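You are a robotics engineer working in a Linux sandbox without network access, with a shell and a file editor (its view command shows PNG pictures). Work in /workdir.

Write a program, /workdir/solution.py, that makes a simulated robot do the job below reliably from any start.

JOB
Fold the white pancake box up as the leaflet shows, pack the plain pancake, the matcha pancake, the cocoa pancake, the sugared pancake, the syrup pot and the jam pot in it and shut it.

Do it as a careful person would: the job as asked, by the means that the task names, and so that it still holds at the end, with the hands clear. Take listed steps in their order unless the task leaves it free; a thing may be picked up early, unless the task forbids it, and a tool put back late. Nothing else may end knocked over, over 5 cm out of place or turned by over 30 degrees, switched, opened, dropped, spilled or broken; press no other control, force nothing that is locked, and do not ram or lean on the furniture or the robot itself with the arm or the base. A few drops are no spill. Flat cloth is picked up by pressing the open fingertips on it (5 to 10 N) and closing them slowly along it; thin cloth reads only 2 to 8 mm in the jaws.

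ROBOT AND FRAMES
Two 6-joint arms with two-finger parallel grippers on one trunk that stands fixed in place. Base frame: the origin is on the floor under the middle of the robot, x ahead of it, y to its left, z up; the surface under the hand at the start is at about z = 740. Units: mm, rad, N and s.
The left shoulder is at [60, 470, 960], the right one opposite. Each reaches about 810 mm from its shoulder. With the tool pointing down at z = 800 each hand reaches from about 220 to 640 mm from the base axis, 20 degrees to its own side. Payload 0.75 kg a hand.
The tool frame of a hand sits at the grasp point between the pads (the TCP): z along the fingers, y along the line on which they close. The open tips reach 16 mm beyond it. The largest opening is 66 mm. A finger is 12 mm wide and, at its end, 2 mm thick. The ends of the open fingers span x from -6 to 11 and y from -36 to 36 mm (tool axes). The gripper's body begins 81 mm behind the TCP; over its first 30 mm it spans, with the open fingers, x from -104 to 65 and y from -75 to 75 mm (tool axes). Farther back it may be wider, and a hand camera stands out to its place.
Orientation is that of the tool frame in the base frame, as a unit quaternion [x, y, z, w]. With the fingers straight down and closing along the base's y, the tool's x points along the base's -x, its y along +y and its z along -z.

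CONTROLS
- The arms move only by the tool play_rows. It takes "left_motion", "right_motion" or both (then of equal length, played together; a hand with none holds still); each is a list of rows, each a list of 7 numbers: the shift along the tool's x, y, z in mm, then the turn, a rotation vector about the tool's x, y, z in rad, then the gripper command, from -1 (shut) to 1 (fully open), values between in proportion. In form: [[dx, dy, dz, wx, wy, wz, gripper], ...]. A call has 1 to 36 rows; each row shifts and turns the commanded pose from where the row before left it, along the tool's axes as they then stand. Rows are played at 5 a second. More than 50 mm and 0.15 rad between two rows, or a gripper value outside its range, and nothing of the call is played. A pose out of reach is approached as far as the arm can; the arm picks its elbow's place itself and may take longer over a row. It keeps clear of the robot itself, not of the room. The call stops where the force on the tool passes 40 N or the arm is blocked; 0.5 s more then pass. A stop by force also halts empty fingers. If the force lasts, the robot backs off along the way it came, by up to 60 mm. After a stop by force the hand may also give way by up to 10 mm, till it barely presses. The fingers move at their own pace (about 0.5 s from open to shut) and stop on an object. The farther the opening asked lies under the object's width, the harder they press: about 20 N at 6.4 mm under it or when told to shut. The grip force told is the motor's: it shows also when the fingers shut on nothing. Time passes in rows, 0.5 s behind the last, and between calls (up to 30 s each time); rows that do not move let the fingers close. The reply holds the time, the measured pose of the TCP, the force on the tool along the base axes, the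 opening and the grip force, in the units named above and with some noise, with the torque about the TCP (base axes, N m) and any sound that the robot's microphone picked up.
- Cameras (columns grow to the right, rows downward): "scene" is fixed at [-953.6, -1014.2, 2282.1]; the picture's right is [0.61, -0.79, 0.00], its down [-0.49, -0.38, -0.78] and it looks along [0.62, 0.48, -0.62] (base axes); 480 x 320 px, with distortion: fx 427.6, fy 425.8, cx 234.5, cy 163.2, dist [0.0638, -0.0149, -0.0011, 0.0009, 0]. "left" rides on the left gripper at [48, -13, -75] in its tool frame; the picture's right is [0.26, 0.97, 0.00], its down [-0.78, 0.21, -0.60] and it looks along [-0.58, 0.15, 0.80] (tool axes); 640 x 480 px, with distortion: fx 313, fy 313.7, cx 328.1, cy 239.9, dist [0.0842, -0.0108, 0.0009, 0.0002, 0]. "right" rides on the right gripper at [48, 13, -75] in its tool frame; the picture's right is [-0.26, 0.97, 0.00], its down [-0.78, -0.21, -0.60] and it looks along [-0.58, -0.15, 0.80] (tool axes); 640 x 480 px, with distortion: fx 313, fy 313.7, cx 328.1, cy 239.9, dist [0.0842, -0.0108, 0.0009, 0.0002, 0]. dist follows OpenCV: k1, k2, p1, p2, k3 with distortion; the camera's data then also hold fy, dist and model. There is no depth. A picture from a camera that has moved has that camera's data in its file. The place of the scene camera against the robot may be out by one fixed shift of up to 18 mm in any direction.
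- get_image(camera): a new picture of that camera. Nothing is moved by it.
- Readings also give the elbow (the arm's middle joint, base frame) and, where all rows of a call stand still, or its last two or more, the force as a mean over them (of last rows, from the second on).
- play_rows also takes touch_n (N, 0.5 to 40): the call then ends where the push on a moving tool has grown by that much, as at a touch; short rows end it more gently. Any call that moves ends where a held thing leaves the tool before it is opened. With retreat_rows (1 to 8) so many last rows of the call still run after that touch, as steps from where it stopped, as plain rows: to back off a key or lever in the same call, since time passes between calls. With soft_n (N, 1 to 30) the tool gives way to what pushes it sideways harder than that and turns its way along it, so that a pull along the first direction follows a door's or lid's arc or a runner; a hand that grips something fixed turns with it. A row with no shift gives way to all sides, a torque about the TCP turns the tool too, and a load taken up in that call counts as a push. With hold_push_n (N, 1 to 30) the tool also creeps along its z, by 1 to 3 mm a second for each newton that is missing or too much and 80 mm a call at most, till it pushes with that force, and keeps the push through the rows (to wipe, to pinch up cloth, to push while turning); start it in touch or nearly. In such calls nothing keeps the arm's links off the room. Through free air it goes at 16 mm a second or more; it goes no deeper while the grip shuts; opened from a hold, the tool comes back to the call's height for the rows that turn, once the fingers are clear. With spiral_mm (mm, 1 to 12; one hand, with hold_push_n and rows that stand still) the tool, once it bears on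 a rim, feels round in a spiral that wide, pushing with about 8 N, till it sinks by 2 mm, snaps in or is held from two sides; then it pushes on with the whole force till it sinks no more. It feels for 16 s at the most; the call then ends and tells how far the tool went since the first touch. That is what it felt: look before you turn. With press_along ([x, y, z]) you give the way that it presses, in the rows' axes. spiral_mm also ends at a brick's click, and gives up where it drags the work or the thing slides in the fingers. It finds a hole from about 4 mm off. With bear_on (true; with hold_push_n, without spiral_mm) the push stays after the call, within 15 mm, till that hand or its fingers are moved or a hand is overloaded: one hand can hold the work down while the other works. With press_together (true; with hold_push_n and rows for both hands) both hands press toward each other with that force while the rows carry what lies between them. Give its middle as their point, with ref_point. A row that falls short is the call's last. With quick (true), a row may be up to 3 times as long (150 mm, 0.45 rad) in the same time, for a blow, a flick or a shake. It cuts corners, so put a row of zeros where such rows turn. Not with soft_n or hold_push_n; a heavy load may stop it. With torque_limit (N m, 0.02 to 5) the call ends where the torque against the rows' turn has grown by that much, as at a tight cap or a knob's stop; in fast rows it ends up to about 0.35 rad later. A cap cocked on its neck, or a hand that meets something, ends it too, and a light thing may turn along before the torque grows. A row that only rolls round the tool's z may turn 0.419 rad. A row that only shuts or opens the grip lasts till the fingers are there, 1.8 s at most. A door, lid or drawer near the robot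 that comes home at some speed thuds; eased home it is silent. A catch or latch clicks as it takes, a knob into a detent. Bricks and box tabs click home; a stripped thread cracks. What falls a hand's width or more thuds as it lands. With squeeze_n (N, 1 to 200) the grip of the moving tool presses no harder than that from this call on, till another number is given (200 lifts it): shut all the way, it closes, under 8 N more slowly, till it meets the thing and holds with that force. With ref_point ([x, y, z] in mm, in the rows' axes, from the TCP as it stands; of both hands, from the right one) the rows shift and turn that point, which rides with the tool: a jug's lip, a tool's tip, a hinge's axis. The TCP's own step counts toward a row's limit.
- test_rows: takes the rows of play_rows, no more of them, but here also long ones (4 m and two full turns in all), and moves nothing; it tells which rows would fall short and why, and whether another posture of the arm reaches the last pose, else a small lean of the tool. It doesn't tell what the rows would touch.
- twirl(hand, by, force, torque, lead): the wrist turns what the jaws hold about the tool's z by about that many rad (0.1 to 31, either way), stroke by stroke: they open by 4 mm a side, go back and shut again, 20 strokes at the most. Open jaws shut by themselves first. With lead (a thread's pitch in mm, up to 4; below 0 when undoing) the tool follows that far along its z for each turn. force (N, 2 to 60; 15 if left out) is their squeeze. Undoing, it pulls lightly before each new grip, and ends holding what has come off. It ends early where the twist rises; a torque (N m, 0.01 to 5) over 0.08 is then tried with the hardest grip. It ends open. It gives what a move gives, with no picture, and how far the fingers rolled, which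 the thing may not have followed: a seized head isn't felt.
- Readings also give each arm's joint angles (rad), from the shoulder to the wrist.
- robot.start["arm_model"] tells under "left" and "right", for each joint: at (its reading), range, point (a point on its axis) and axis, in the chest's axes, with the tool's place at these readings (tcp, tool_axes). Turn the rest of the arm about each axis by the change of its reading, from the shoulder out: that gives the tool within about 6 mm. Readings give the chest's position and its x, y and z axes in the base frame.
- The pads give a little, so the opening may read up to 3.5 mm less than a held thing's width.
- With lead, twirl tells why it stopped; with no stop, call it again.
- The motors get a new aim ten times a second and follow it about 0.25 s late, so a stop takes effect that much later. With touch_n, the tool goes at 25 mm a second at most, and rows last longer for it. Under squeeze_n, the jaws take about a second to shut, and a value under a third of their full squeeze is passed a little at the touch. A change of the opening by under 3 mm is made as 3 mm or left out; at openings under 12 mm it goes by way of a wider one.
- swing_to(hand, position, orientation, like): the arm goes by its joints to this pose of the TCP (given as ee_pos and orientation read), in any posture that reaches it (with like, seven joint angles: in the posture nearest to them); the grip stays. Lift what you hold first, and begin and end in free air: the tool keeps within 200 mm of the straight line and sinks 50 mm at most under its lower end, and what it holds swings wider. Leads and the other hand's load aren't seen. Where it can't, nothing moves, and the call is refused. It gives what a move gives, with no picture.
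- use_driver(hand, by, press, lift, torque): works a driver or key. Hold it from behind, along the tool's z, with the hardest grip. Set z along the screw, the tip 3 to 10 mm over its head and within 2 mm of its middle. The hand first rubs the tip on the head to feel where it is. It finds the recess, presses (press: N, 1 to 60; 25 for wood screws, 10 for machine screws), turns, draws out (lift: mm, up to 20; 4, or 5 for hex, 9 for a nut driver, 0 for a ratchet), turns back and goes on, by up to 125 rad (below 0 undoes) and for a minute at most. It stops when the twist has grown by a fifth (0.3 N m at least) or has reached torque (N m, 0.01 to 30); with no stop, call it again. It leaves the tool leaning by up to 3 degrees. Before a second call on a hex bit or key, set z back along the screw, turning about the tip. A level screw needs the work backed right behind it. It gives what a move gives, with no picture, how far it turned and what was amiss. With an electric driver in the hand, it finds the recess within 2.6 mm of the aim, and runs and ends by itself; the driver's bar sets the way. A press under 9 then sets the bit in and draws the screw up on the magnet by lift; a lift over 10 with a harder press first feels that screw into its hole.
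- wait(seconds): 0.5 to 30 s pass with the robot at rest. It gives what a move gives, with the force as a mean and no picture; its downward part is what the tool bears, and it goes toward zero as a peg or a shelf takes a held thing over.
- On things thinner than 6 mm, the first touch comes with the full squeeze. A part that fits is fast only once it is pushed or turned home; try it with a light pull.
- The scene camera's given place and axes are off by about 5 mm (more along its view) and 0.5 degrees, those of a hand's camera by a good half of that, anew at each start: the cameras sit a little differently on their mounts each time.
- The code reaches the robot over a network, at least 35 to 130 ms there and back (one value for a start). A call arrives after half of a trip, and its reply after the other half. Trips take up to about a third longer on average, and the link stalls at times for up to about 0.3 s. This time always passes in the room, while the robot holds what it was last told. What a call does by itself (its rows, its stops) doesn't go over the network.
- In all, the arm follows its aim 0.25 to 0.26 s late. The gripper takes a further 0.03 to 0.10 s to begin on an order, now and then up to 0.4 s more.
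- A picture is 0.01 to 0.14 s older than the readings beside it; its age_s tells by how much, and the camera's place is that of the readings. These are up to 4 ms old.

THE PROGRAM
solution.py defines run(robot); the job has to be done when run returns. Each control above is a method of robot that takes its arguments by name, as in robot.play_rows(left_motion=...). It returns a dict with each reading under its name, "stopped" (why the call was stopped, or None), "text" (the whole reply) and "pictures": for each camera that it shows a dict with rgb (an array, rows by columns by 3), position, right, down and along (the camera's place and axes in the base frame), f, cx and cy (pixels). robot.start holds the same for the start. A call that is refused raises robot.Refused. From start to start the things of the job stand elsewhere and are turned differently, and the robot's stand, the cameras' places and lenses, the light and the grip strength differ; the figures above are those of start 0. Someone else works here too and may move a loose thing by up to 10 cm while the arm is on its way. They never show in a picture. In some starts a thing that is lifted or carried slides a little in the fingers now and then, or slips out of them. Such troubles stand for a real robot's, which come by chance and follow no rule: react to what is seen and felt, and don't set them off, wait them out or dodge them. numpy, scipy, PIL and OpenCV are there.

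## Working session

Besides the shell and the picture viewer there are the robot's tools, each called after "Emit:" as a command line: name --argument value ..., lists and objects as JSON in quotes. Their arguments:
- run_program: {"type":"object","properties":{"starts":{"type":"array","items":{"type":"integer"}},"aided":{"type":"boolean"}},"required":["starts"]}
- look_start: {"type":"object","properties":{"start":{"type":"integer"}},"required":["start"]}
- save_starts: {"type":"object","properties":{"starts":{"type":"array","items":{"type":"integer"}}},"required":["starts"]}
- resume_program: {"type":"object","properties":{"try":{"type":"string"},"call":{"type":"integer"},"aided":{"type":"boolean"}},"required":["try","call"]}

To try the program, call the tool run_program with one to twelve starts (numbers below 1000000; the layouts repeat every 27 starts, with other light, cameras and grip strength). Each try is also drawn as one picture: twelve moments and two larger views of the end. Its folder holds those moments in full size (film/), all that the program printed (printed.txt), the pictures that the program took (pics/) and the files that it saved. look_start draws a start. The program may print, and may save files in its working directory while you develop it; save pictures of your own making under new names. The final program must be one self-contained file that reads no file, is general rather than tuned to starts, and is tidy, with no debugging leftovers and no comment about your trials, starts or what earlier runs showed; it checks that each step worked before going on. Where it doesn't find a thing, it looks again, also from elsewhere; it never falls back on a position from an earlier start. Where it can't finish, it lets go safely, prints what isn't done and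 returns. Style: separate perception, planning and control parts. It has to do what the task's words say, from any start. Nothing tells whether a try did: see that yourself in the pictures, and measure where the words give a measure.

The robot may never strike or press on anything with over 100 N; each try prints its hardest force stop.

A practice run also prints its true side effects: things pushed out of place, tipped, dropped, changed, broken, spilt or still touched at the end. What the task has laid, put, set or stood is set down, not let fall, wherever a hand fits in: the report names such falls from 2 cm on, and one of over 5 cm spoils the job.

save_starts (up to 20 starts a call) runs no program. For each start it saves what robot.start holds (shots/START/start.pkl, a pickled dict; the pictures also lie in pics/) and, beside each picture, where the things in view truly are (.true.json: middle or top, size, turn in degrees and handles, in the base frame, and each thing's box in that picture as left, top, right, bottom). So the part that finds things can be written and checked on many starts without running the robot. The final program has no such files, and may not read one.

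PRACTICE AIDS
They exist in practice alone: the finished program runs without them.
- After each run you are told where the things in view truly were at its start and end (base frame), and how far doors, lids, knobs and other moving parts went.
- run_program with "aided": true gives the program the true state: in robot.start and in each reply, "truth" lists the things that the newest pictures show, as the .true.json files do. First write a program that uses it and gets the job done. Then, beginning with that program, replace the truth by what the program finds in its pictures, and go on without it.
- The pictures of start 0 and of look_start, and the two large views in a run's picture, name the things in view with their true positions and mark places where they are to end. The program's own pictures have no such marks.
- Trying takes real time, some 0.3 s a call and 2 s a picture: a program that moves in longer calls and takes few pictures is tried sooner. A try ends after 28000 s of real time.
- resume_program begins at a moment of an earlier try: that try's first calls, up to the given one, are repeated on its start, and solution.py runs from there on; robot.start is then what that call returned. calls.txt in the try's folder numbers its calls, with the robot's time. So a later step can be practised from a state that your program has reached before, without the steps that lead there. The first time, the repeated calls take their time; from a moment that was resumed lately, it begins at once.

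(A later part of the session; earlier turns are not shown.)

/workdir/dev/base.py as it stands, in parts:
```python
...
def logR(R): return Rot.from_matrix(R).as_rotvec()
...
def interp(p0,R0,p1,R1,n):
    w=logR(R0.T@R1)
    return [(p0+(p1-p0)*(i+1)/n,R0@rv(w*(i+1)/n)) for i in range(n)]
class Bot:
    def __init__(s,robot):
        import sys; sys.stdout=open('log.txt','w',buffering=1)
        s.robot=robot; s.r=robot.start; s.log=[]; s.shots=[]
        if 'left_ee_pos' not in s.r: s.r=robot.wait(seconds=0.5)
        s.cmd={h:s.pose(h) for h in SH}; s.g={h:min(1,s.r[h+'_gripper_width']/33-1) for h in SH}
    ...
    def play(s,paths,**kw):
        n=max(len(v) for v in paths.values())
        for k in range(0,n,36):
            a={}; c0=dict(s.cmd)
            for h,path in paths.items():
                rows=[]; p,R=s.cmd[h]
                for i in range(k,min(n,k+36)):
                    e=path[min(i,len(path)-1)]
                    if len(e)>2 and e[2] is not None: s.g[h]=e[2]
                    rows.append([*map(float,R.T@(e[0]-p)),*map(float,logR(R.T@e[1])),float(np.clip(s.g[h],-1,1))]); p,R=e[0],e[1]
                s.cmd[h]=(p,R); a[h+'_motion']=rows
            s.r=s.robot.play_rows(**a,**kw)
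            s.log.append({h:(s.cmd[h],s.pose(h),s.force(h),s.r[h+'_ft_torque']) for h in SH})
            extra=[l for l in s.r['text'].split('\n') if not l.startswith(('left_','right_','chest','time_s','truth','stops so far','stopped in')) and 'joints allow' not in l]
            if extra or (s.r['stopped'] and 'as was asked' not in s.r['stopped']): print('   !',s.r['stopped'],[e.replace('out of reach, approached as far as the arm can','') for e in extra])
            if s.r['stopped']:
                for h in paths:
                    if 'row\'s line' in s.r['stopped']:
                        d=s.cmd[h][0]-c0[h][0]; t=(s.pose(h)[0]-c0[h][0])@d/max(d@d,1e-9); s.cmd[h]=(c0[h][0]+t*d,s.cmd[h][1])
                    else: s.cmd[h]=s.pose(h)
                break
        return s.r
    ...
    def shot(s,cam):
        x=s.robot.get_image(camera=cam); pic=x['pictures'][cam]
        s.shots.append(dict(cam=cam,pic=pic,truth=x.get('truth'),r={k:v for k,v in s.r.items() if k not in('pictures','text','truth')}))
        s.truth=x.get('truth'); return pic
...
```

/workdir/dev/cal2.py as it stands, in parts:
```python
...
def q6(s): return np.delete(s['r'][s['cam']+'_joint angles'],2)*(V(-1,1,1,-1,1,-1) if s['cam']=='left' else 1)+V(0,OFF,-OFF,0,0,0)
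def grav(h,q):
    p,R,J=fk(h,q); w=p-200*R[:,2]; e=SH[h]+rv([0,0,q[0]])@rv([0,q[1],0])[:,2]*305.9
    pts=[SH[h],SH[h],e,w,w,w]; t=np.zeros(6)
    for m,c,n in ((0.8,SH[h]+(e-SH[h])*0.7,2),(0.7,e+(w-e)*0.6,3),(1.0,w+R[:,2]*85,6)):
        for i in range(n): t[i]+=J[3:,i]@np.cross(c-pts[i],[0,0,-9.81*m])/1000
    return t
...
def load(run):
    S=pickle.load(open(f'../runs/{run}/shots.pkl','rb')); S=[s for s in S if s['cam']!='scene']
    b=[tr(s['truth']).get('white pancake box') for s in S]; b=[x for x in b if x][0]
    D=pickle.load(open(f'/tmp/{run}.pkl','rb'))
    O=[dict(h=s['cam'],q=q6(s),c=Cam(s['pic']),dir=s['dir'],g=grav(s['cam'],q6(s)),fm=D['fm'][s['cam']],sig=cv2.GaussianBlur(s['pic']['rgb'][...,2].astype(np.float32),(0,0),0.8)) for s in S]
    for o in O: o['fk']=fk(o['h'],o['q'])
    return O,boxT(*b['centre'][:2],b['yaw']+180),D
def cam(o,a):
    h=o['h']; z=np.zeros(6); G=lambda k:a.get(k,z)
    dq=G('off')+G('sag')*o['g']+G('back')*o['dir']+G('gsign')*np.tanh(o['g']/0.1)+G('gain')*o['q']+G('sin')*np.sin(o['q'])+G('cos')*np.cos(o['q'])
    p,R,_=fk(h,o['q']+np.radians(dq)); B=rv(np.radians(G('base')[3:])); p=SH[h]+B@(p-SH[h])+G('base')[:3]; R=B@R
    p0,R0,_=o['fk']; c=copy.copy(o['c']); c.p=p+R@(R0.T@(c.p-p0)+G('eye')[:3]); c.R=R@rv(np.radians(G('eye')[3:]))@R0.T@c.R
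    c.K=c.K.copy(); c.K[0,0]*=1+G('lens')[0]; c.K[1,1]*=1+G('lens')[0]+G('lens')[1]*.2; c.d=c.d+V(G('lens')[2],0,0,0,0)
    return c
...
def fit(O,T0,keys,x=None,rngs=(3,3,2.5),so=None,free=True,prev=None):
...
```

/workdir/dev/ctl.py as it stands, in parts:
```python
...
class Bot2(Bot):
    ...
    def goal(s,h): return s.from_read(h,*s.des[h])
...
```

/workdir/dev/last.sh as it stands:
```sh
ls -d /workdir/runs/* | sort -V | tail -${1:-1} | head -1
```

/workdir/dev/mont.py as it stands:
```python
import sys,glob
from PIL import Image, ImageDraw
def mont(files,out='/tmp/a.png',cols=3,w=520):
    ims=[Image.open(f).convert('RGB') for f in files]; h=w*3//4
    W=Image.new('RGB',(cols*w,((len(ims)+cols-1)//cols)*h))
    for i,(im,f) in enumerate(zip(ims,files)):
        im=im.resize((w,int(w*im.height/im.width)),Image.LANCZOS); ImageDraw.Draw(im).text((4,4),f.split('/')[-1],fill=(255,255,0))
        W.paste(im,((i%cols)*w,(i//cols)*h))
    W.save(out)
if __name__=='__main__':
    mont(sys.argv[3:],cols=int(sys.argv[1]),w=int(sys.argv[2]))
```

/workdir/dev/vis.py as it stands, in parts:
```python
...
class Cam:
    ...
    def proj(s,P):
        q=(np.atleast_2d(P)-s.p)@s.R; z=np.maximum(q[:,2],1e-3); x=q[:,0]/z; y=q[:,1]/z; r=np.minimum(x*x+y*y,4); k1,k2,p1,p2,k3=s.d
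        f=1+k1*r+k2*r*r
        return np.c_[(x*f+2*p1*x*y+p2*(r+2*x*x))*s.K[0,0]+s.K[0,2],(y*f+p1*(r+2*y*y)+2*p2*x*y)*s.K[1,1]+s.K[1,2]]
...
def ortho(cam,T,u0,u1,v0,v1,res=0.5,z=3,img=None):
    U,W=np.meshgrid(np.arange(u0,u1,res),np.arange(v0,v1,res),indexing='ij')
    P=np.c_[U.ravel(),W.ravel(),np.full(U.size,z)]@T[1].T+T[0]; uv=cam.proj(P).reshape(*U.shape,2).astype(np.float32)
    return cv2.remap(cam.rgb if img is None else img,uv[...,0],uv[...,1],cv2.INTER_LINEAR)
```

```bash
cd /workdir/dev; cat > cal3.py <<'E'
from cal2 import *
tiles=[]
for run in ('024_start5','024_start1'):
    O,T0,D=load(run); K=['off','eye','base']
    A,so,T=fit(O,T0,K,rngs=(35,35,25,25,18,12,8,5,4,3,3,2.5))
    for h in SH:
        print('   ',h,*A[h].values())
        os_=[o for o in O if o['h']==h]; m=np.mean([o['c'].rgb for o in os_],0).astype(np.uint8)
        X=np.mean([np.r_[o['fk'][1].T@(o['c'].p-o['fk'][0]),logR(o['fk'][1].T@o['c'].R)] for o in os_],0)
        c=copy.copy(os_[0]['c']); c.p=X[:3]+A[h]['eye'][:3]; c.R=rv(np.radians(A[h]['eye'][3:]))@rv(X[3:]); print('   cam',X[:3],c.p,np.degrees(logR(c.R)))
        for sy in (-1,1):
            uv=c.proj([[x,sy*y,16] for x in (-6,0,6) for y in (33,36)]); o=uv.mean(0).astype(int)-45
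            t=cv2.resize(m[o[1]:o[1]+90,o[0]:o[0]+90],None,fx=4,fy=4,interpolation=cv2.INTER_CUBIC); t=((t/255.)**.5*255).astype(np.uint8)
            for p in uv: cv2.circle(t,tuple(((p-o+.5)*4).astype(int)),2,(255,0,0),-1)
            tiles.append(t)
    acc=[]
    for o in O:
        c=cam(o,A[o['h']]); im=ortho(c,T,-170,170,-345,205,0.25).astype(np.float32); m=ortho(c,T,-170,170,-345,205,0.25,img=(1-o['fm'])*255)>250
        U,W=np.meshgrid(np.arange(-170,170,.25),np.arange(-345,205,.25),indexing='ij'); pc=T[1].T@(c.p-T[0]); d=np.sqrt((U-pc[0])**2+(W-pc[1])**2+pc[2]**2); w=m*(pc[2]/d)**8/d**2
        if not acc: acc=[0,0]
        acc[0]=acc[0]+im*w[...,None]; acc[1]=acc[1]+w
    cv2.imwrite(f'/tmp/ortho_{run}.png',(acc[0]/np.maximum(acc[1],1e-20)[...,None])[...,::-1])
cv2.imwrite('/tmp/a.png',np.vstack([np.hstack(tiles[:4]),np.hstack(tiles[4:])])[...,::-1])
E
python3 cal3.py | tr -s ' '
```

```text
['off', 'eye', 'base'] res50/80/95 [0.25 0.38 0.88] 6730 [0.03 0. 0.08]
 left [-0.18 0.67 0.15 0.75 -0.81 -0.53] [-2.39 0.68 4.08 0.13 0.03 -0.04] [-2.28 -1.26 1. -0.02 -0.67 -0.02]
 cam [ 48.26 -12.64 -74.61] [ 45.87 -11.96 -70.53] [-31.11 -23.98 72.18]
 right [ 0.31 0.26 0.41 -1.01 -2.91 1.48] [ 1.43 0.36 -3.91 -0.25 -0.14 -0.03] [-7.15 0.62 0.86 -0.09 -0.44 0.03]
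 cam [ 48.2 12.75 -74.85] [ 49.63 13.1 -78.76] [-26.05 -33.22 100.76]
['off', 'eye', 'base'] res50/80/95 [0.25 0.5 1. ] 7344 [ 0.04 -0. 0.04]
 left [ 0.19 -0.42 -0.05 -0.78 -1.37 1.14] [-3.82 0.07 -2.51 0.01 -0.54 0.02] [-3.43 0.37 -0.35 -0.05 0.35 0.02]
 cam [ 48.98 -12.9 -73.78] [ 45.16 -12.82 -76.28] [-31.54 -24.46 72.31]
 right [ 0.24 0.21 0.06 -1.07 -1.92 2.49] [ 0.07 2.7 0.78 0.64 -0.19 0.07] [-6.44 0.93 -0.14 -0.11 -0.29 0.03]
 cam [ 48.28 12.66 -74.87] [ 48.35 15.36 -74.09] [-25.4 -34.11 100.69][ WARN:0@49.289] global loadsave.cpp:1063 imwrite_ Unsupported depth image for selected encoder is fallbacked to CV_8U.
```

View /tmp/a.png

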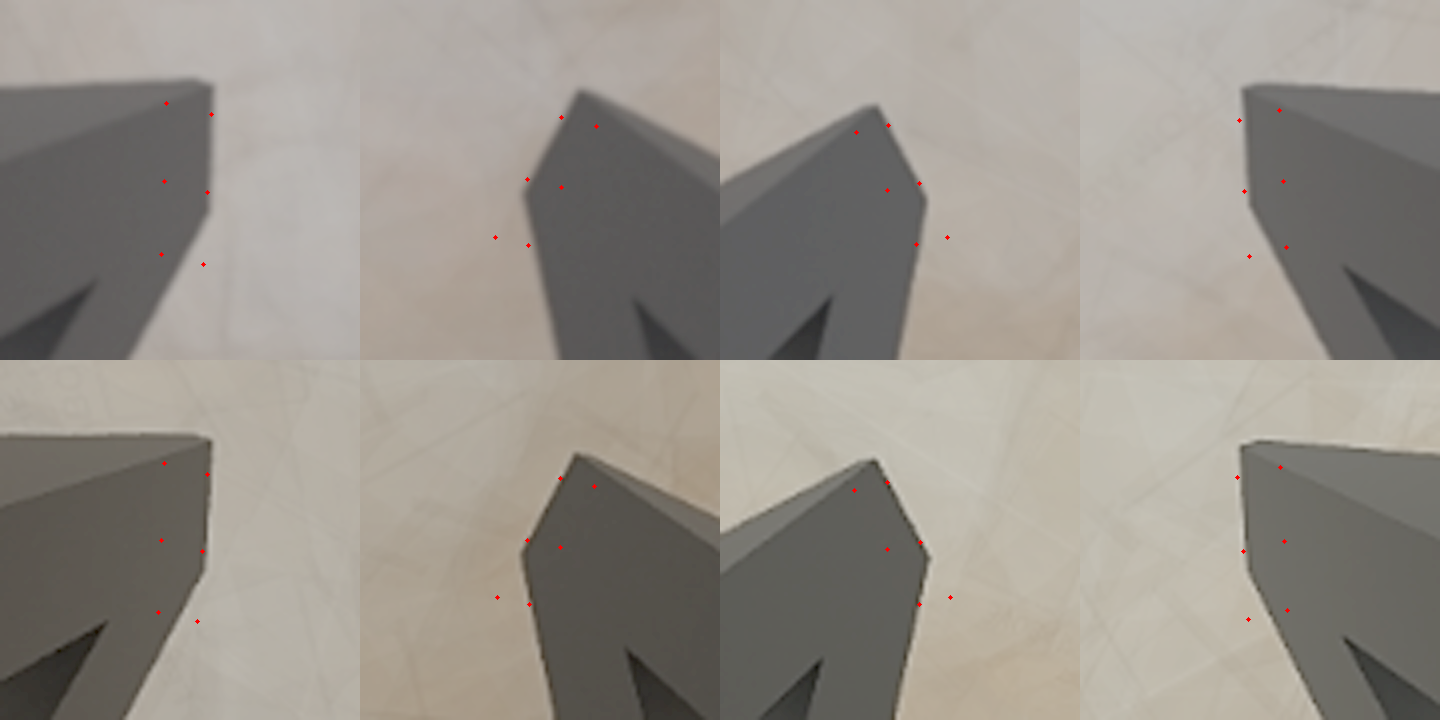

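```bash
cd /workdir/dev; python3 - <<'E'
import cv2,numpy as np
a=cv2.imread('/tmp/ortho_024_start1.png').astype(float); b=cv2.imread('/tmp/ortho_024_start5.png').astype(float)
m=(a+b)/2; m=m[1:]; m=(m+m[::-1])/2
def crop(u0,u1,v0,v1,s):
    t=m[int((u0+170)*4)-1:int((u1+170)*4)-1,int((v0+345)*4):int((v1+345)*4)]
    t=cv2.resize(np.clip((t-30)*1.6,0,255).astype(np.uint8),None,fx=s,fy=s,interpolation=cv2.INTER_CUBIC)
    for u in range(u0,u1,10):
        cv2.putText(t,str(u),(0,int((u-u0)*4*s)+12),0,.4,(255,0,0))
        for v in range(v0,v1,10): cv2.circle(t,(int((v-v0)*4*s+s/2),int((u-u0)*4*s+s/2)),1,(255,0,0),-1)
    for v in range(v0,v1,10): cv2.putText(t,str(v),(int((v-v0)*4*s),t.shape[0]-4),0,.4,(255,0,0))
    return t
t1=crop(70,160,-340,-70,1.45); t2=crop(30,160,60,200,1.45)
W=np.zeros((t1.shape[0]+t2.shape[0],t1.shape[1],3),np.uint8); W[:t1.shape[0]]=t1; W[t1.shape[0]:,:t2.shape[1]]=t2
cv2.imwrite('/tmp/a.png',W)
E
```

```text
(no output)
```

View /tmp/a.png

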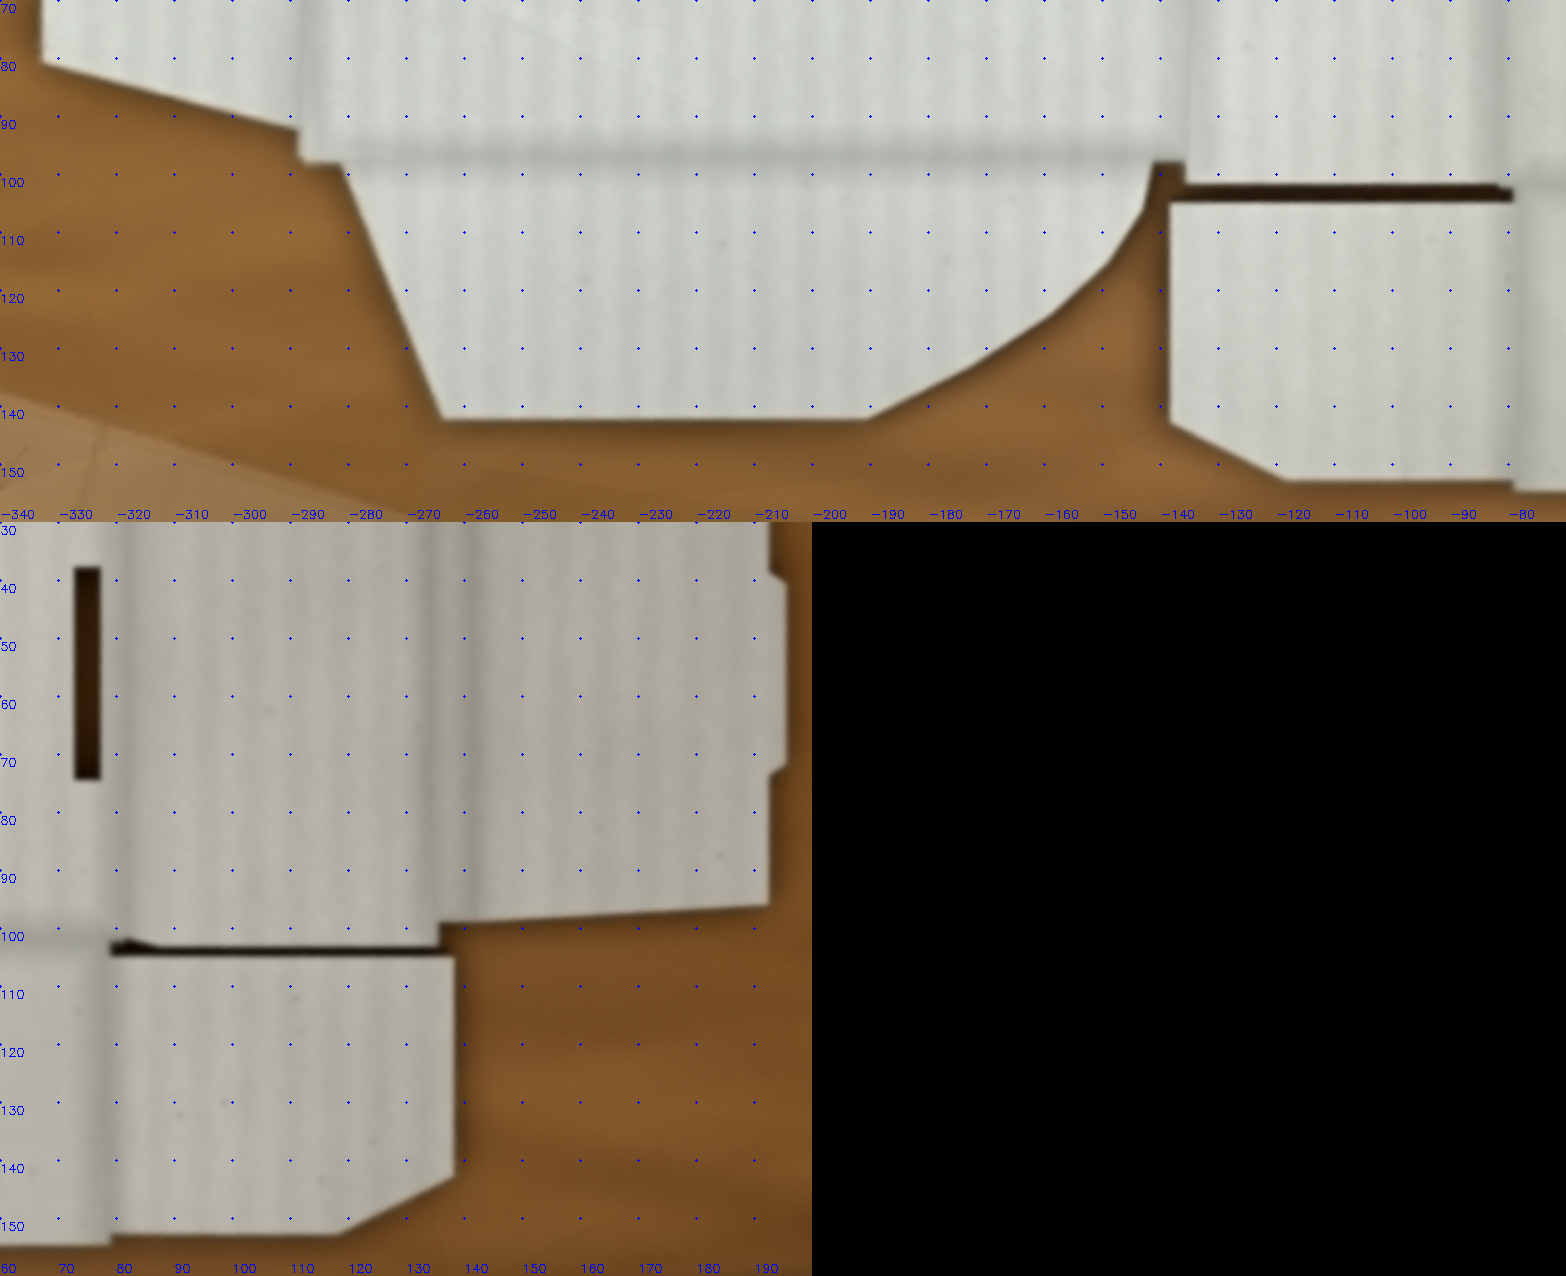

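```bash
cd /workdir/dev; cat > fr0.py <<'E'
from cal2 import *
for run in ('024_start5','024_start1'):
    S=pickle.load(open(f'../runs/{run}/shots.pkl','rb')); L=pickle.load(open(f'../runs/{run}/log.pkl','rb'))
    for h in SH:
        Y=[];G=[];D=[];Y0=[]
        ss=[s for s in S if s['cam']==h]; ll=L[:28] if h=='right' else L[29:57]
        for s,l in zip(ss,ll):
            qc=ik(h,*l[h][0])[1]; Y.append((qc-q6(s))*1e3); Y0.append((qc-ik(h,*l[h][1])[1])*1e3); G.append(grav(h,q6(s))); D.append(s['dir'])
        Y,G,D,Y0=map(np.array,(Y,G,D,Y0)); ok=abs(Y).max(1)<120
        print(run,h,ok.sum())
        for j in range(6):
            A=np.c_[np.ones(len(Y)),G[:,j],D[:,j],D[:,j]*abs(G[:,j])][ok]; x=np.linalg.lstsq(A,Y0[ok,j],rcond=1e-6)[0]
            print('  j%d'%(j+1),x,'rms %.1f'%np.std(A@x-Y0[ok,j]),'creep %.1f'%np.mean(((Y0-Y)*D)[ok,j]),'g %.1f..%.1f'%(G[:,j].min(),G[:,j].max()))
E
python3 fr0.py | tr -s ' '
```

```text
024_start5 left 4
 j1 [0.91 0. 4.2 0. ] rms 3.5 creep 1.9 g 0.0..0.0
 j2 [39.38 -6.97 40.23 -1.63] rms 3.0 creep 1.8 g 6.3..10.1
 j3 [ 53.78 -10.96 -52.91 14.35] rms 4.8 creep 3.6 g 3.8..4.5
 j4 [-7.27 10.61 -0.21 22.15] rms 0.0 creep 0.6 g -0.5..0.4
 j5 [-8.92 15.7 -1.24 18.47] rms 0.8 creep 2.1 g -0.1..0.4
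 j6 [1.7 0. 3.34 0. ] rms 6.6 creep 0.8 g -0.0..0.0
024_start5 right 28
 j1 [2.15 0. 1.6 0. ] rms 3.6 creep 1.2 g 0.0..0.0
 j2 [ 3.06 -0.96 9.9 1.18] rms 4.4 creep 1.1 g 3.1..9.4
 j3 [-9.54 2.48 19.91 -3.34] rms 5.8 creep 2.5 g 3.5..4.5
 j4 [-10.36 -13.75 6.95 -26.24] rms 7.7 creep 2.7 g -0.5..0.4
 j5 [-4.49 -9.61 4.8 -2.06] rms 6.6 creep 1.4 g -0.2..0.4
 j6 [4.9 0. 2.64 0. ] rms 7.0 creep 2.9 g -0.0..0.0
024_start1 left 0
 j1 [0. 0. 0. 0.] rms nan creep nan g 0.0..0.0
 j2 [0. 0. 0. 0.] rms nan creep nan g 6.8..10.4
 j3 [0. 0. 0. 0.] rms nan creep nan g 3.6..4.5
 j4 [0. 0. 0. 0.] rms nan creep nan g -0.5..0.4
 j5 [0. 0. 0. 0.] rms nan creep nan g -0.1..0.4
 j6 [0. 0. 0. 0.] rms nan creep nan g -0.0..0.0
024_start1 right 22
 j1 [3.03 0. 1.84 0. ] rms 5.6 creep 1.8 g 0.0..0.0
 j2 [ 9.85 -1.11 15.93 0.41] rms 5.5 creep 2.2 g 2.9..10.0
 j3 [ 4.24 -3.34 -8.49 4.47] rms 7.0 creep 3.7 g 3.4..4.4
 j4 [-11.47 -15.12 7.69 -37.88] rms 6.9 creep 2.4 g -0.4..0.4
 j5 [ 2.59 16.46 6.16 -10.2 ] rms 7.6 creep 1.4 g -0.2..0.3
 j6 [ 6.27 -0. 1.24 0. ] rms 9.8 creep 6.4 g -0.0..0.0
numpy/_core/_methods.py:222: RuntimeWarning: Degrees of freedom <= 0 for slice
  ret = _var(a, axis=axis, dtype=dtype, out=out, ddof=ddof,
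numpy/_core/_methods.py:180: RuntimeWarning: invalid value encountered in divide
  arrmean = um.true_divide(arrmean, div, out=arrmean,
numpy/_core/_methods.py:214: RuntimeWarning: invalid value encountered in scalar divide
  ret = ret.dtype.type(ret / rcount)
numpy/_core/fromnumeric.py:3860: RuntimeWarning: Mean of empty slice.
  return _methods._mean(a, axis=axis, dtype=dtype,
numpy/_core/_methods.py:144: RuntimeWarning: invalid value encountered in scalar divide
  ret = ret.dtype.type(ret / rcount)
```

```bash
mkdir -p /workdir/src /workdir/ckpt; cd /workdir/src; cat > 00_geometry.py <<'E'
"""Fold the pancake box, pack four pancakes and two pots in it and shut it.

Parts: geometry and models, perception, control, planning, the job.
Lengths are in mm and forces in N; angles are in degrees, except the arms' joints (rad).
"""
from collections import namedtuple

import cv2
import numpy as np
from scipy.spatial.transform import Rotation

# ======================================================================================
# Geometry and models
# ======================================================================================

TABLE = 740.0
HANDS = ("left", "right")


class GiveUp(Exception):
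    """A step could not be done."""


def vec(*values):
    return np.array(values, float)


def unit(v):
    return v / np.linalg.norm(v, axis=-1, keepdims=True)


def sind(a):
    return np.sin(np.radians(a))


def cosd(a):
    return np.cos(np.radians(a))


def rot(rotvec):
    return cv2.Rodrigues(np.asarray(rotvec, float))[0]


def rotvec_of(matrix):
    return Rotation.from_matrix(matrix).as_rotvec()


def frame(rotation=np.eye(3), origin=(0, 0, 0)):
    T = np.eye(4)
    T[:3, :3], T[:3, 3] = rotation, origin
    return T


def inverse(T):
    return frame(T[:3, :3].T, -T[:3, :3].T @ T[:3, 3])


def carry(T, points):
    return np.asarray(points, float) @ T[:3, :3].T + T[:3, 3]


def blend(A, B, t):
    turn = rot(t * rotvec_of(A[:3, :3].T @ B[:3, :3]))
    return frame(A[:3, :3] @ turn, A[:3, 3] + t * (B[:3, 3] - A[:3, 3]))


def apart(A, B):
    """Distance (mm) and angle (rad) between two frames."""
    return np.linalg.norm(B[:3, 3] - A[:3, 3]), np.linalg.norm(rotvec_of(A[:3, :3].T @ B[:3, :3]))


def on_table(x, y, yaw):
    return frame(rot([0, 0, np.radians(yaw)]), (x, y, TABLE))


def pointing(heading, tilt, camera):
    """Tool axes: fingers tilted from straight down toward `heading`, camera on the side `camera`."""
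    down = rot([0, 0, np.radians(camera)]) @ np.diag([1.0, -1.0, -1.0])
    return rot(np.radians(tilt) * vec(sind(heading), -cosd(heading), 0)) @ down


SHOULDER = {"left": vec(60, 470, 960), "right": vec(60, -470, 960)}
UPPER_ARM, FOREARM, WRIST_TO_TCP = 305.9, 300.0, 200.0
TIP = frame(origin=(3.4, 0, 16))  # midway between the fingertips, in the tool frame


def forward(hand, q):
    """The tool frame and its Jacobian at the joint angles q."""
    links = [np.eye(3)]
    for angle, axis in zip(q, (2, 1, 1, 2, 1, 2)):
        links.append(links[-1] @ rot(angle * np.eye(3)[axis]))
    elbow = SHOULDER[hand] + UPPER_ARM * links[2][:, 2]
    wrist = elbow + FOREARM * links[3][:, 2]
    tcp = wrist + WRIST_TO_TCP * links[6][:, 2]
    axes = np.array([link[:, k] for link, k in zip(links[1:], (2, 1, 1, 2, 1, 2))])
    pivots = np.array([SHOULDER[hand], SHOULDER[hand], elbow, wrist, wrist, wrist])
    return frame(links[6], tcp), np.c_[np.cross(axes, tcp - pivots), axes].T


def backward(hand, T):
    """Joint angles that give the tool frame T, or stretch toward it."""
    wrist = T[:3, 3] - WRIST_TO_TCP * T[:3, 2] - SHOULDER[hand]
    elbow = np.arccos(np.clip((wrist @ wrist - UPPER_ARM**2 - FOREARM**2) / (2 * UPPER_ARM * FOREARM), -1, 1))
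    waist = np.arctan2(wrist[1], wrist[0])
    shoulder = np.arctan2(np.hypot(*wrist[:2]), wrist[2]) - np.arctan2(
        FOREARM * np.sin(elbow), UPPER_ARM + FOREARM * np.cos(elbow))
    M = (rot([0, 0, waist]) @ rot([0, shoulder + elbow, 0])).T @ T[:3, :3]
    return vec(waist, shoulder, elbow, np.arctan2(M[1, 2], M[0, 2]),
               np.arccos(np.clip(M[2, 2], -1, 1)), np.arctan2(M[2, 1], -M[2, 0]))


# The blank in its own frame: u across, v from the lid to the front wall, z up from the table.
CARD = 3.0
Panel = namedtuple("Panel", "parent hinge outward outline")


def mirrored(half):
    return half + [(-u, v) for u, v in reversed(half)]


def make_panels():
    panels = {
        "base": Panel(None, (0, 0), (0, 1), mirrored([(101.5, 81.5), (101.5, -81.5)])),
        "front": Panel("base", (0, 81.5), (0, 1), mirrored([(103.2, 135.7), (103.2, 87), (101.5, 81.5)])),
        "top": Panel("front", (0, 134.6), (0, 1), mirrored([(99.1, 141.4), (99.1, 134.6)])),
        "inner": Panel("top", (0, 141.4), (0, 1), mirrored(
            [(38.6, 192.6), (40.3, 195.7), (71.9, 195.7), (73.6, 192.6), (96, 192.6), (99.1, 141.4)])),
        "back": Panel("base", (0, -81.5), (0, -1), mirrored([(101.6, -81.5), (101.6, -135.5)])),
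        "lid": Panel("back", (0, -134.6), (0, -1), mirrored([(98, -134.6), (98, -288.6)])),
        "flap": Panel("lid", (0, -287.6), (0, -1), mirrored([(92.8, -287.6), (81, -332.9)])),
    }
    paired = {
        "side": Panel("base", (101.5, 0), (1, 0), [(101.5, 79.1), (154.6, 79.1), (154.6, -79.1), (101.5, -79.1)]),
        "front ear": Panel("side", (129, 78.3), (0, 1),
                           [(104.8, 78.3), (104.8, 138.4), (143, 138.4), (153, 118.5), (153, 78.3)]),
        "back ear": Panel("side", (129, -78.3), (0, -1),
                          [(153, -78.3), (153, -118.5), (143, -138.4), (104.8, -138.4), (104.8, -78.3)]),
        "wing": Panel("lid", (97, -227), (1, 0),
                      [(97, -141), (106.2, -142.8), (115.2, -148.6), (124.3, -158.6), (133.4, -172.8),
                       (142.3, -190.2), (142.3, -263.8), (97, -281.4)]),
    }
    for which, s in (("near ", -1), ("far ", 1)):
        for name, (parent, hinge, outward, outline) in paired.items():
            panels[which + name] = Panel(which + parent if parent == "side" else parent,
                                         (s * hinge[0], hinge[1]), (s * outward[0], outward[1]),
                                         [(s * u, v) for u, v in outline][::s])
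    return panels


PANELS = make_panels()
SLOTS = [[(s * 37.8, 72.8), (s * 74.5, 72.8), (s * 74.5, 77.4), (s * 37.8, 77.4)][::s] for s in (-1, 1)]


class Box:
    """Where the box lies (x, y, yaw) and how far each of its creases is folded."""

    def __init__(self, place, folds=None):
        self.place = np.array(place, float)
        self.folds = dict(folds or dict.fromkeys(PANELS, 0.0))

    @property
    def pose(self):
        return on_table(*self.place)

    def folded(self, changes):
        return Box(self.place, {**self.folds, **changes})

    def panel(self, name):
        """The frame that takes points of the flat blank to their place on this panel (box frame)."""
        parent, hinge, outward, _ = PANELS[name]
        if parent is None:
            return np.eye(4)
        pivot = vec(*hinge, CARD / 2)
        turn = rot(np.radians(self.folds[name]) * vec(outward[1], -outward[0], 0))
        return self.panel(parent) @ frame(turn, pivot - turn @ pivot)


E
cat > 30_control.py <<'E'
# ======================================================================================
# Control
# ======================================================================================

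# A way point: fingertip frame, opening, and the force that the fingertips are to exert.
Way = namedtuple("Way", "pose grip force", defaults=(None, np.zeros(3)))

JOINT_STIFFNESS = vec(90, 260, 250, 60, 160, 30)  # N m / rad
OPEN = 66.0


class Arm:
    """One soft arm: what it was told, where it is, and how far its command has to lead."""

    def __init__(self, hand, reply):
        self.hand = hand
        self.error = np.zeros(18)
        self.read(reply)
        self.command = self.reading
        self.heading = np.zeros(6)
        self.trim = np.zeros(6)
        self.goal = Way(self.tip, min(self.width, OPEN))

    def read(self, reply):
        turn = Rotation.from_quat(reply[self.hand + "_orientation"]).as_matrix()
        self.reading = frame(turn, reply[self.hand + "_ee_pos"])
        self.joints = backward(self.hand, self.reading)
        self.width = reply[self.hand + "_gripper_width"]
        self.force = vec(*reply[self.hand + "_contact_force"])

    @property
    def tip(self):
        return true_tool(self.hand, self.joints, self.error) @ TIP

    def joints_for(self, tip):
        return backward(self.hand, inverse(mount(self.hand, self.error)) @ tip @ inverse(TIP)) - self.error[:6]

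    def lead(self, q, force):
        """The command that gets the joints to q against sag and friction, exerting `force`."""
        lever = 306 * np.sin(q[1]) + 200 * np.sin(q[1] + q[2])
        friction = vec(3, 8 + 0.0325 * lever, 8, 4, 4, 0)
        sag = vec(0, -2 - 0.0625 * lever, -2, 0, 0, 0)
        T, jacobian = forward(self.hand, q)
        push = jacobian[:3].T @ force / JOINT_STIFFNESS
        twist = jacobian @ ((self.heading * friction + sag + push) / 1000 + self.trim)
        return frame(rot(twist[3:]) @ T[:3, :3], T[:3, 3] + twist[:3])

    def commands(self, path):
        """(command, opening) for each point of a dense path, and two more to come to rest."""
        out, before = [], self.joints_for(self.goal.pose)
        for way in path:
            q = self.joints_for(way.pose)
            self.heading = np.clip(self.heading + (q - before) / 0.001, -1, 1)
            out.append((self.lead(q, way.force), way.grip))
            before = q
        self.goal, self.heading = path[-1], np.zeros(6)
        return out + [out[-1], (self.lead(before, self.goal.force), self.goal.grip)]

    def densify(self, ways, step):
        path, last = [], self.goal
        for way in ways:
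            way = way._replace(grip=last.grip) if way.grip is None else way
            shift, turn = apart(last.pose, way.pose)
            count = int(max(shift / step, turn / min(0.13, step / 110), np.linalg.norm(way.force - last.force) / 7)) + 1
            for t in np.arange(1, count + 1) / count:
                path.append(Way(blend(last.pose, way.pose, t), way.grip, last.force + t * (way.force - last.force)))
            last = way
        return path

    def row_to(self, command, grip):
        step = inverse(self.command) @ command
        self.command = command
        return [*map(float, step[:3, 3]), *map(float, rotvec_of(step[:3, :3])),
                float(np.clip(2 * grip / OPEN - 1, -1, 1))]


class Rig:
    """Both arms and the link to the robot."""

    def __init__(self, robot):
        self.robot = robot
        self.reply = robot.start
        self.arms = {hand: Arm(hand, robot.start) for hand in HANDS}
        self.heard = ""

    def take(self, reply):
        self.reply = reply
        self.heard += reply["text"]
        for arm in self.arms.values():
            arm.read(reply)

    def move(self, step=20, squeeze=None, **ways):
        """Take the named hands through their way points, `step` mm a row. False if stopped."""
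        paths = {hand: self.arms[hand].densify(points, step) for hand, points in ways.items()}
        plans = {hand: self.arms[hand].commands(path) for hand, path in paths.items()}
        rows = {hand: [] for hand in plans}
        for i in range(max(map(len, plans.values()))):
            spans = {hand: (self.arms[hand].command, *plan[min(i, len(plan) - 1)]) for hand, plan in plans.items()}
            parts = 1 + max(int(max(np.divide(apart(a, b), (48, 0.145)))) for a, b, _ in spans.values())
            for hand, (a, b, grip) in spans.items():
                rows[hand] += [self.arms[hand].row_to(blend(a, b, (k + 1) / parts), grip) for k in range(parts)]
        options = {} if squeeze is None else {"squeeze_n": squeeze}
        for first in range(0, max(map(len, rows.values())), 36):
            motions = {hand + "_motion": rows[hand][first:first + 36] for hand in rows}
            self.take(self.robot.play_rows(**motions, **options))
            if self.reply["stopped"] or "out of reach" in self.reply["text"]:
                for hand in rows:
                    arm = self.arms[hand]
                    arm.command, arm.goal = arm.reading, Way(arm.tip, arm.goal.grip)
                return False
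        return True

    def settle(self, hand, within=1.2, tries=2):
        """Work off what is left between a free hand and its goal."""
        arm = self.arms[hand]
        for _ in range(tries):
            if apart(arm.tip, arm.goal.pose)[0] < within:
                break
            missing = arm.joints_for(arm.goal.pose) - arm.joints
            arm.heading = np.clip(missing / 0.0015, -1, 1)
            self.move(**{hand: [arm.goal]})


E
cat > 10_calib.py <<'E'
def mount(hand, error):
    """How the arm's foot truly sits, against where it is said to."""
    turn = rot(error[15:18])
    return frame(turn, SHOULDER[hand] - turn @ SHOULDER[hand] + error[12:15])


def true_tool(hand, q, error):
    """`error` holds six joint offsets, then shift and turn of the camera and of the arm's foot."""
    return mount(hand, error) @ forward(hand, q + error[:6])[0]


E
cd ..; cat > dev/x.py <<'E'
"""dev harness: loads src, logs, checkpoints"""
import glob,sys,pickle,os,traceback
for _f in sorted(glob.glob('/workdir/src/*.py')): exec(compile(open(_f).read(),_f,'exec'))
np.set_printoptions(precision=1,suppress=True,linewidth=200)
def _e(o,e,b): return np.r_[np.radians(o),e[:3],np.radians(e[3:]),b[:3],np.radians(b[3:])]
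ERR5={'left':_e([-0.18,0.67,0.15,0.75,-0.81,-0.53],[-2.39,0.68,4.08,0.13,0.03,-0.04],[-2.28,-1.26,1.,-0.02,-0.67,-0.02]),'right':_e([0.31,0.26,0.41,-1.01,-2.91,1.48],[1.43,0.36,-3.91,-0.25,-0.14,-0.03],[-7.15,0.62,0.86,-0.09,-0.44,0.03])}
def myname(n):
    n=n.replace('white pancake box ','').replace('right','near').replace('left','far').replace('lid wing','wing').replace('lid flap','flap').replace('wall top','top').replace(' wall','')
    return n
def ab(n): return ''.join(w[0] for w in n.split()) if ' ' in n else n
class Spy:
    """wraps the robot: keeps the truth and logs remarks"""
    def __init__(s,robot):
        s.r=robot; s.start=robot.start; s.Refused=robot.Refused; s.box=Box((0,0,0)); s.things={}; s.tilt=0; s.time=robot.start.get('time_s',0); s.see(robot.start); s.fresh=set()
    def see(s,x):
        s.fresh=set()
        for t in x.get('truth') or []:
            s.things[t['name']]=t
            if t['name']=='white pancake box': s.box.place=vec(*t['centre'][:2],(t['yaw']+360)%360-180); s.tilt=t.get('tilt',0)
            elif 'now' in t: s.box.folds[myname(t['name'])]=t['now']; s.fresh.add(myname(t['name']))
    def __getattr__(s,k):
        def f(**kw):
            x=getattr(s.r,k)(**kw); s.see(x); s.time=x.get('time_s',s.time)
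            extra=[l for l in x['text'].split('\n') if not l.startswith(('left_','right_','chest','time_s','truth','stops so far')) and 'joints allow' not in l]
            if k!='get_image' and (extra or x['stopped']): print('   !',x['stopped'] or '',' / '.join(extra)[:300])
            return x
        return f
    def state(s): return f"{s.box.place.round().astype(int)}"+(f" tilt {s.tilt}" if s.tilt else '')+' '+' '.join(f"{ab(n)} {v:.0f}" for n,v in s.box.folds.items() if abs(v)>0.9 and n in s.fresh)
def begin(robot):
    sys.stdout=open('log.txt','w',buffering=1); spy=Spy(robot); rig=Rig(spy)
    for h in HANDS: rig.arms[h].error=ERR5[h]; rig.arms[h].goal=rig.arms[h].goal._replace(pose=rig.arms[h].tip)
    return spy,rig
def key(r): return '/workdir/ckpt/%.1f_%s.pkl'%(r['time_s'],'_'.join('%.0f'%x for x in [*r['left_ee_pos'],*r['right_ee_pos']]))
def ckpt(rig,name,extra=None):
    rig.take(rig.robot.wait(seconds=0.5)); pickle.dump((rig.arms,rig.robot.box,name,extra),open(key(rig.reply),'wb')); print('CKPT',name,'%.1f'%rig.reply['time_s'])
def restore(rig):
    if rig.reply['time_s']<0.1: return None,None
    rig.arms,rig.robot.box,name,extra=pickle.load(open(key(rig.reply),'rb')); return name,extra
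def rep(rig,h,tag=''):
    a=rig.arms[h]; B=inverse(rig.robot.box.pose); g=carry(B,a.goal.pose[:3,3])
    print(tag,h[0],g.round(),'e',carry(B,a.tip[:3,3])-g,'F',(B[:3,:3]@a.force).round(),'w%.0f'%a.width,rig.robot.state())
E
cat > dev/lg <<'E'
#!/bin/sh
cd $(sh /workdir/dev/last.sh); pwd
python3 - <<'P'
import re
c={l.split()[1]:l.split()[0] for l in open('calls.txt') if 'wait' in l}
for l in open('log.txt'):
    l=l.rstrip()
    if l.startswith('CKPT'): l+=' call '+c.get(l.split()[-1],'?')
    print(re.sub(r'\. ',' ',re.sub(r' +',' ',l)).replace('[ ','[').replace('.]',']').replace(' ]',']')[:260])
P
tail -4 printed.txt | cut -c1-300
python3 /workdir/dev/mont.py ${1:-3} ${2:-480} $(ls pics/*.png | grep -v /000_ | sort -V | tail -${3:-6}) 2>/dev/null
E
```

```text
(no output)
```

```bash
cd /workdir; cat > src/40_plan.py <<'E'
# ======================================================================================
# Planning: way points in the box's frame
# ======================================================================================

UP = vec(0, 0, 1)
CLEAR = 95.0  # fingertip height that clears the standing walls


def way(box, point, axes, grip=None, force=(0, 0, 0)):
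    return Way(box.pose @ frame(axes, point), grip, box.pose[:3, :3] @ np.asarray(force, float))


def raised(point, height):
    return vec(point[0], point[1], height)


def tip_reach(axes, normal):
    """How far the shut fingertips stand out from their middle toward a face."""
    return 4.9 * abs(axes[:, 0] @ normal) + 2.0 * abs(axes[:, 1] @ normal)


def outer_pad(axes, inward, grip):
    """From the end of the pad that faces `inward` to midway between the fingertips."""
    across = axes[:, 1] * np.sign(axes[:, 1] @ inward)
    return across * grip / 2 + UP * 4.9 * abs(axes[2, 0])


def plan_pry(box, panel, crease, edge, axes, angle, push, lift, grip=OPEN):
    """Set a pad on the table against a flat panel's cut edge and swing the edge up by friction."""
    inward = -vec(*PANELS[crease].outward, 0)
    offset = outer_pad(axes, inward, grip)
    start = vec(*edge, 0) + offset
    reach = [way(box, start - 9 * inward + UP * z, axes, grip) for z in (CLEAR, 10)]
    touch = [way(box, start - 9 * inward, axes, grip, -2 * UP),
             way(box, start, axes, grip, 3 * inward - 2 * UP)]
    swing = []
    for a in np.linspace(0, angle, 9):
        T = box.folded({crease: a}).panel(panel)
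        force = T[:3, :3] @ (push * inward + lift * min(1, a / 17) * UP)
        swing.append(way(box, carry(T, (*edge, 0)) + offset, axes, grip, force))
    return reach, touch, swing


def plan_push(box, panel, spot, axes, angles, grips, load):
    """Swing a raised panel about its crease with one pad's end on its outer face."""
    inward = -vec(*PANELS[panel].outward, 0)
    ways = []
    for a, grip in zip(angles, grips):
        T = box.folded({panel: a}).panel(panel)
        point = carry(T, (*spot, 0))
        point[2] = max(point[2], 2.5)
        ways.append(way(box, point + outer_pad(axes, inward, grip), axes, grip, load * T[:3, 2] * (a > angles[0])))
    return ways


def plan_ear(box, ear, axes, angles):
    s, t = np.sign(PANELS[ear].hinge)
    ways = []
    for a in angles:
        T = box.folded({ear: a}).panel(ear)
        gap = tip_reach(axes, T[:3, 2]) + np.interp(a, (0, 90), (9, 0))
        ways.append(way(box, carry(T, (s * 134, t * 120, -gap)), axes, 0))
    return ways


E
cat > src/50_job.py <<'E'
class Job:
    def __init__(self, rig, box):
        self.rig, self.box = rig, box

    def go(self, hand, ways, step=25):
        return self.rig.move(step=step, **{hand: ways})

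    def rise(self, hand, height=CLEAR):
        """Take the load off and go straight up."""
        goal = self.rig.arms[hand].goal
        above = frame(goal.pose[:3, :3], raised(goal.pose[:3, 3], max(TABLE + height, goal.pose[2, 3])))
        return [Way(goal.pose), Way(above)]

    def hold(self, hand, spot, axes, load=25, height=CARD):
        point = vec(*spot, height + tip_reach(axes, UP))
        self.go(hand, self.rise(hand) + [way(self.box, raised(point, CLEAR), axes, 0), way(self.box, point + 12 * UP, axes)])
        self.go(hand, [way(self.box, point, axes), way(self.box, point, axes, force=-load * UP)], 4)

    def brace(self, hand, force):
        """The holding hand's goal, pushing sideways with `force` (world axes)."""
        goal = self.rig.arms[hand].goal
        return goal._replace(force=raised(force, goal.force[2]))

    def drag(self, place, spots):
        axes = {"left": pointing(-75, 30, 105), "right": pointing(75, 10, -105)}
        for hand in HANDS:
            self.hold(hand, spots[hand], axes[hand], 7)
        ways = {}
        for hand in HANDS:
            goal = self.rig.arms[hand].goal
            end = on_table(*place) @ inverse(self.box.pose) @ goal.pose
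            force = goal.force + 3.3 * unit(end[:3, 3] - goal.pose[:3, 3] + 1e-6)
            ways[hand] = [Way(blend(goal.pose, end, t), 0, force) for t in np.linspace(0, 1, 20)] + [Way(end, 0, goal.force)]
        self.rig.move(**ways)
        self.rig.move(**{hand: self.rise(hand) for hand in HANDS})

    def pry(self, hand, holder, plan):
        reach, touch, swing = plan
        self.go(hand, self.rise(hand) + reach)
        self.go(hand, touch, 3); self.note(hand, 'touch')
        self.rig.move(step=12, **{hand: swing, holder: [self.brace(holder, -0.7 * swing[0].force)]}); self.note(hand, 'swing')
        back = swing[-1].pose.copy()
        back[:2, 3] = reach[-1].pose[:2, 3]
        self.rig.move(**{hand: [Way(swing[-1].pose), Way(back)], holder: [self.brace(holder, np.zeros(3))]}); self.note(hand, 'off')

    def fold_side(self, s):
        name = "near side" if s < 0 else "far side"
        axes = rot([np.radians(10), 0, 0]) @ pointing(90 + 90 * s, 8, 90)
        plan = plan_pry(self.box, name, name, (s * 154.6, -20), axes, 45, 8, 3.5)
        self.pry("right", "left", plan)
        angles = [5, 20, 35, 50, 65, 80, 95, 110, 125, 138]
        ways = plan_push(self.box, name, (s * 145, -20), axes, angles, np.interp(angles, (50, 95), (OPEN, 28)), 4)
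        self.go("right", [plan[0][-1]] + ways, 10); self.note("right", 'over')
        self.go("right", [Way(w.pose) for w in ways[:3:-1]] + [Way(ways[3].pose)], 15); self.note("right", 'back')

    def fold_ear(self, hand, ear, angle):
        axes = pointing(-90, 35, 90) if hand == "left" else pointing(90, 30, -90)
        ways = plan_ear(self.box, ear, axes, np.linspace(-20, angle, 12))
        above = frame(ways[0].pose[:3, :3], raised(ways[0].pose[:3, 3], TABLE + CLEAR))
        self.go(hand, self.rise(hand) + [Way(above, 0), ways[0]]); self.note(hand, 'ear')
        self.go(hand, ways, 12); self.note(hand, 'over')
        self.go(hand, ways[:3:-1], 15); self.note(hand, 'back')
E
cat > solution.py <<'E'
import sys; sys.path.insert(0,'/workdir/dev')
from x import *
def run(robot):
    spy,rig=begin(robot); at,_=restore(rig); j=Job(rig,spy.box); j.note=lambda h,t:rep(rig,h,t)
    j.drag((390,-130,0),{'left':(0,60),'right':(0,-200)}); rep(rig,'left','drag')
    ckpt(rig,'placed')
    j.hold('left',(0,35),pointing(-85,35,95)); rep(rig,'left','hold')
    j.fold_side(-1); j.fold_side(1)
    ckpt(rig,'sides')
    for e in ('far back ear','near back ear'): j.fold_ear('right',e,145)
    rig.move(left=j.rise('left')+[way(j.box,(0,120,CLEAR),pointing(-90,35,90))])
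    j.hold('right',(0,-15),pointing(90,30,-90)); rep(rig,'right','hold')
    ckpt(rig,'back ears')
    for e in ('far front ear','near front ear'): j.fold_ear('left',e,120)
    j.go('left',j.rise('left'))
    ckpt(rig,'ears')
    for c in ('left','right','scene'): spy.get_image(camera=c)
E
```

```text
(no output)
```

Emit:
run_program --starts '[5]' --aided true

```text
start 5: the program ran to its end; ended at 105 s after 43 calls; force stops 0; side effects: none; picture: runs/025_start5/film.png
truly, at the start (base frame, mm): white pancake box middle [424.0, -85.0, 741.0], turned -174.0 degrees; plain pancake middle [354.0, 323.0, 756.0], turned 93.0 degrees; white pancake box inside top [424.0, -87.0, 743.0], turned -174.0 degrees; matcha pancake middle [358.0, 237.0, 756.0], turned 173.0 degrees; cocoa pancake middle [444.0, 327.0, 756.0], turned -107.0 degrees; sugared pancake middle [448.0, 242.0, 756.0], turned -27.0 degrees; syrup pot middle [533.0, 332.0, 756.0], turned -87.0 degrees; jam pot middle [538.0, 246.0, 756.0], turned -87.0 degrees; steel tray middle [448.0, 285.0, 746.0], turned -87.0 degrees; white pancake box right front ear middle [286.0, 8.0, 741.0], turned to -0.0 degrees (shut 90.0, open 0.0); white pancake box right side middle [297.0, -99.0, 741.0], turned to 0.0 degrees (shut 90.0, open 0.0); white pancake box front wall middle [413.0, 22.0, 741.0], turned to -0.0 degrees (shut 90.0, open 0.0); white pancake box wall top middle [410.0, 52.0, 741.0], turned to -0.0 degrees (shut 90.0, open 0.0); white pancake box inner wall middle [407.0, 81.0, 741.0], turned to -0.0 degrees (shut 90.0, open 0.0); white pancake box right back ear middle [308.0, -206.0, 741.0], turned to 0.0 degrees (shut 90.0, open 0.0); white pancake box back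 wall middle [436.0, -193.0, 741.0], turned to -0.0 degrees (shut 90.0, open 0.0)
truly, at the end (base frame, mm): white pancake box middle [403.0, -127.0, 742.0], turned -174.0 degrees; plain pancake middle [354.0, 323.0, 756.0], turned 93.0 degrees; white pancake box inside top [403.0, -129.0, 743.0], turned -174.0 degrees; matcha pancake middle [358.0, 237.0, 756.0], turned 173.0 degrees; cocoa pancake middle [444.0, 327.0, 756.0], turned -107.0 degrees; sugared pancake middle [448.0, 242.0, 756.0], turned -27.0 degrees; syrup pot middle [533.0, 332.0, 756.0], turned -87.0 degrees; jam pot middle [538.0, 246.0, 756.0], turned -87.0 degrees; white pancake box right front ear middle [265.0, -33.0, 741.0], turned to 0.0 degrees (shut 90.0, open 0.0); white pancake box wall top middle [389.0, 10.0, 742.0], turned to -0.0 degrees (shut 90.0, open 0.0); white pancake box right side middle [275.0, -140.0, 742.0], turned to -0.0 degrees (shut 90.0, open 0.0); white pancake box front wall middle [392.0, -19.0, 742.0], turned to 0.0 degrees (shut 90.0, open 0.0); white pancake box inner wall middle [386.0, 39.0, 742.0], turned to -0.0 degrees (shut 90.0, open 0.0); white pancake box left back ear middle [541.0, -221.0, 742.0], turned to 0.0 degrees (shut 90.0, open 0.0); white pancake box left side middle [530.0, -114.0, 742.0], turned to 0.0 degrees (shut 90.0, open 0.0); white pancake box back wall middle [414.0, -235.0, 742.0], turned to -0.0 degrees (shut 90.0, open 0.0)
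truly, parts that move: white pancake box right front ear turns from 90 (shut) to 0 (open) degrees: -0 at the start, -0 to -0 on the way, 0 at the end; white pancake box right side turns from 90 (shut) to 0 (open) degrees: 0 at the start, 0 to 0 on the way, -0 at the end; white pancake box front wall turns from 90 (shut) to 0 (open) degrees: -0 at the start, -0 to -0 on the way, 0 at the end; white pancake box wall top turns from 90 (shut) to 0 (open) degrees: -0 at the start, -0 to -0 on the way, -0 at the end; white pancake box inner wall turns from 90 (shut) to 0 (open) degrees: -0 at the start, -0 to -0 on the way, -0 at the end; white pancake box right back ear turns from 90 (shut) to 0 (open) degrees: 0 at the start, 0 to 0 on the way, 0 at the end; white pancake box back wall turns from 90 (shut) to 0 (open) degrees: -0 at the start, -0 to -0 on the way, -0 at the end; white pancake box left front ear turns from 90 (shut) to 0 (open) degrees: -0 at the start, -0 to -0 on the way, 0 at the end
```

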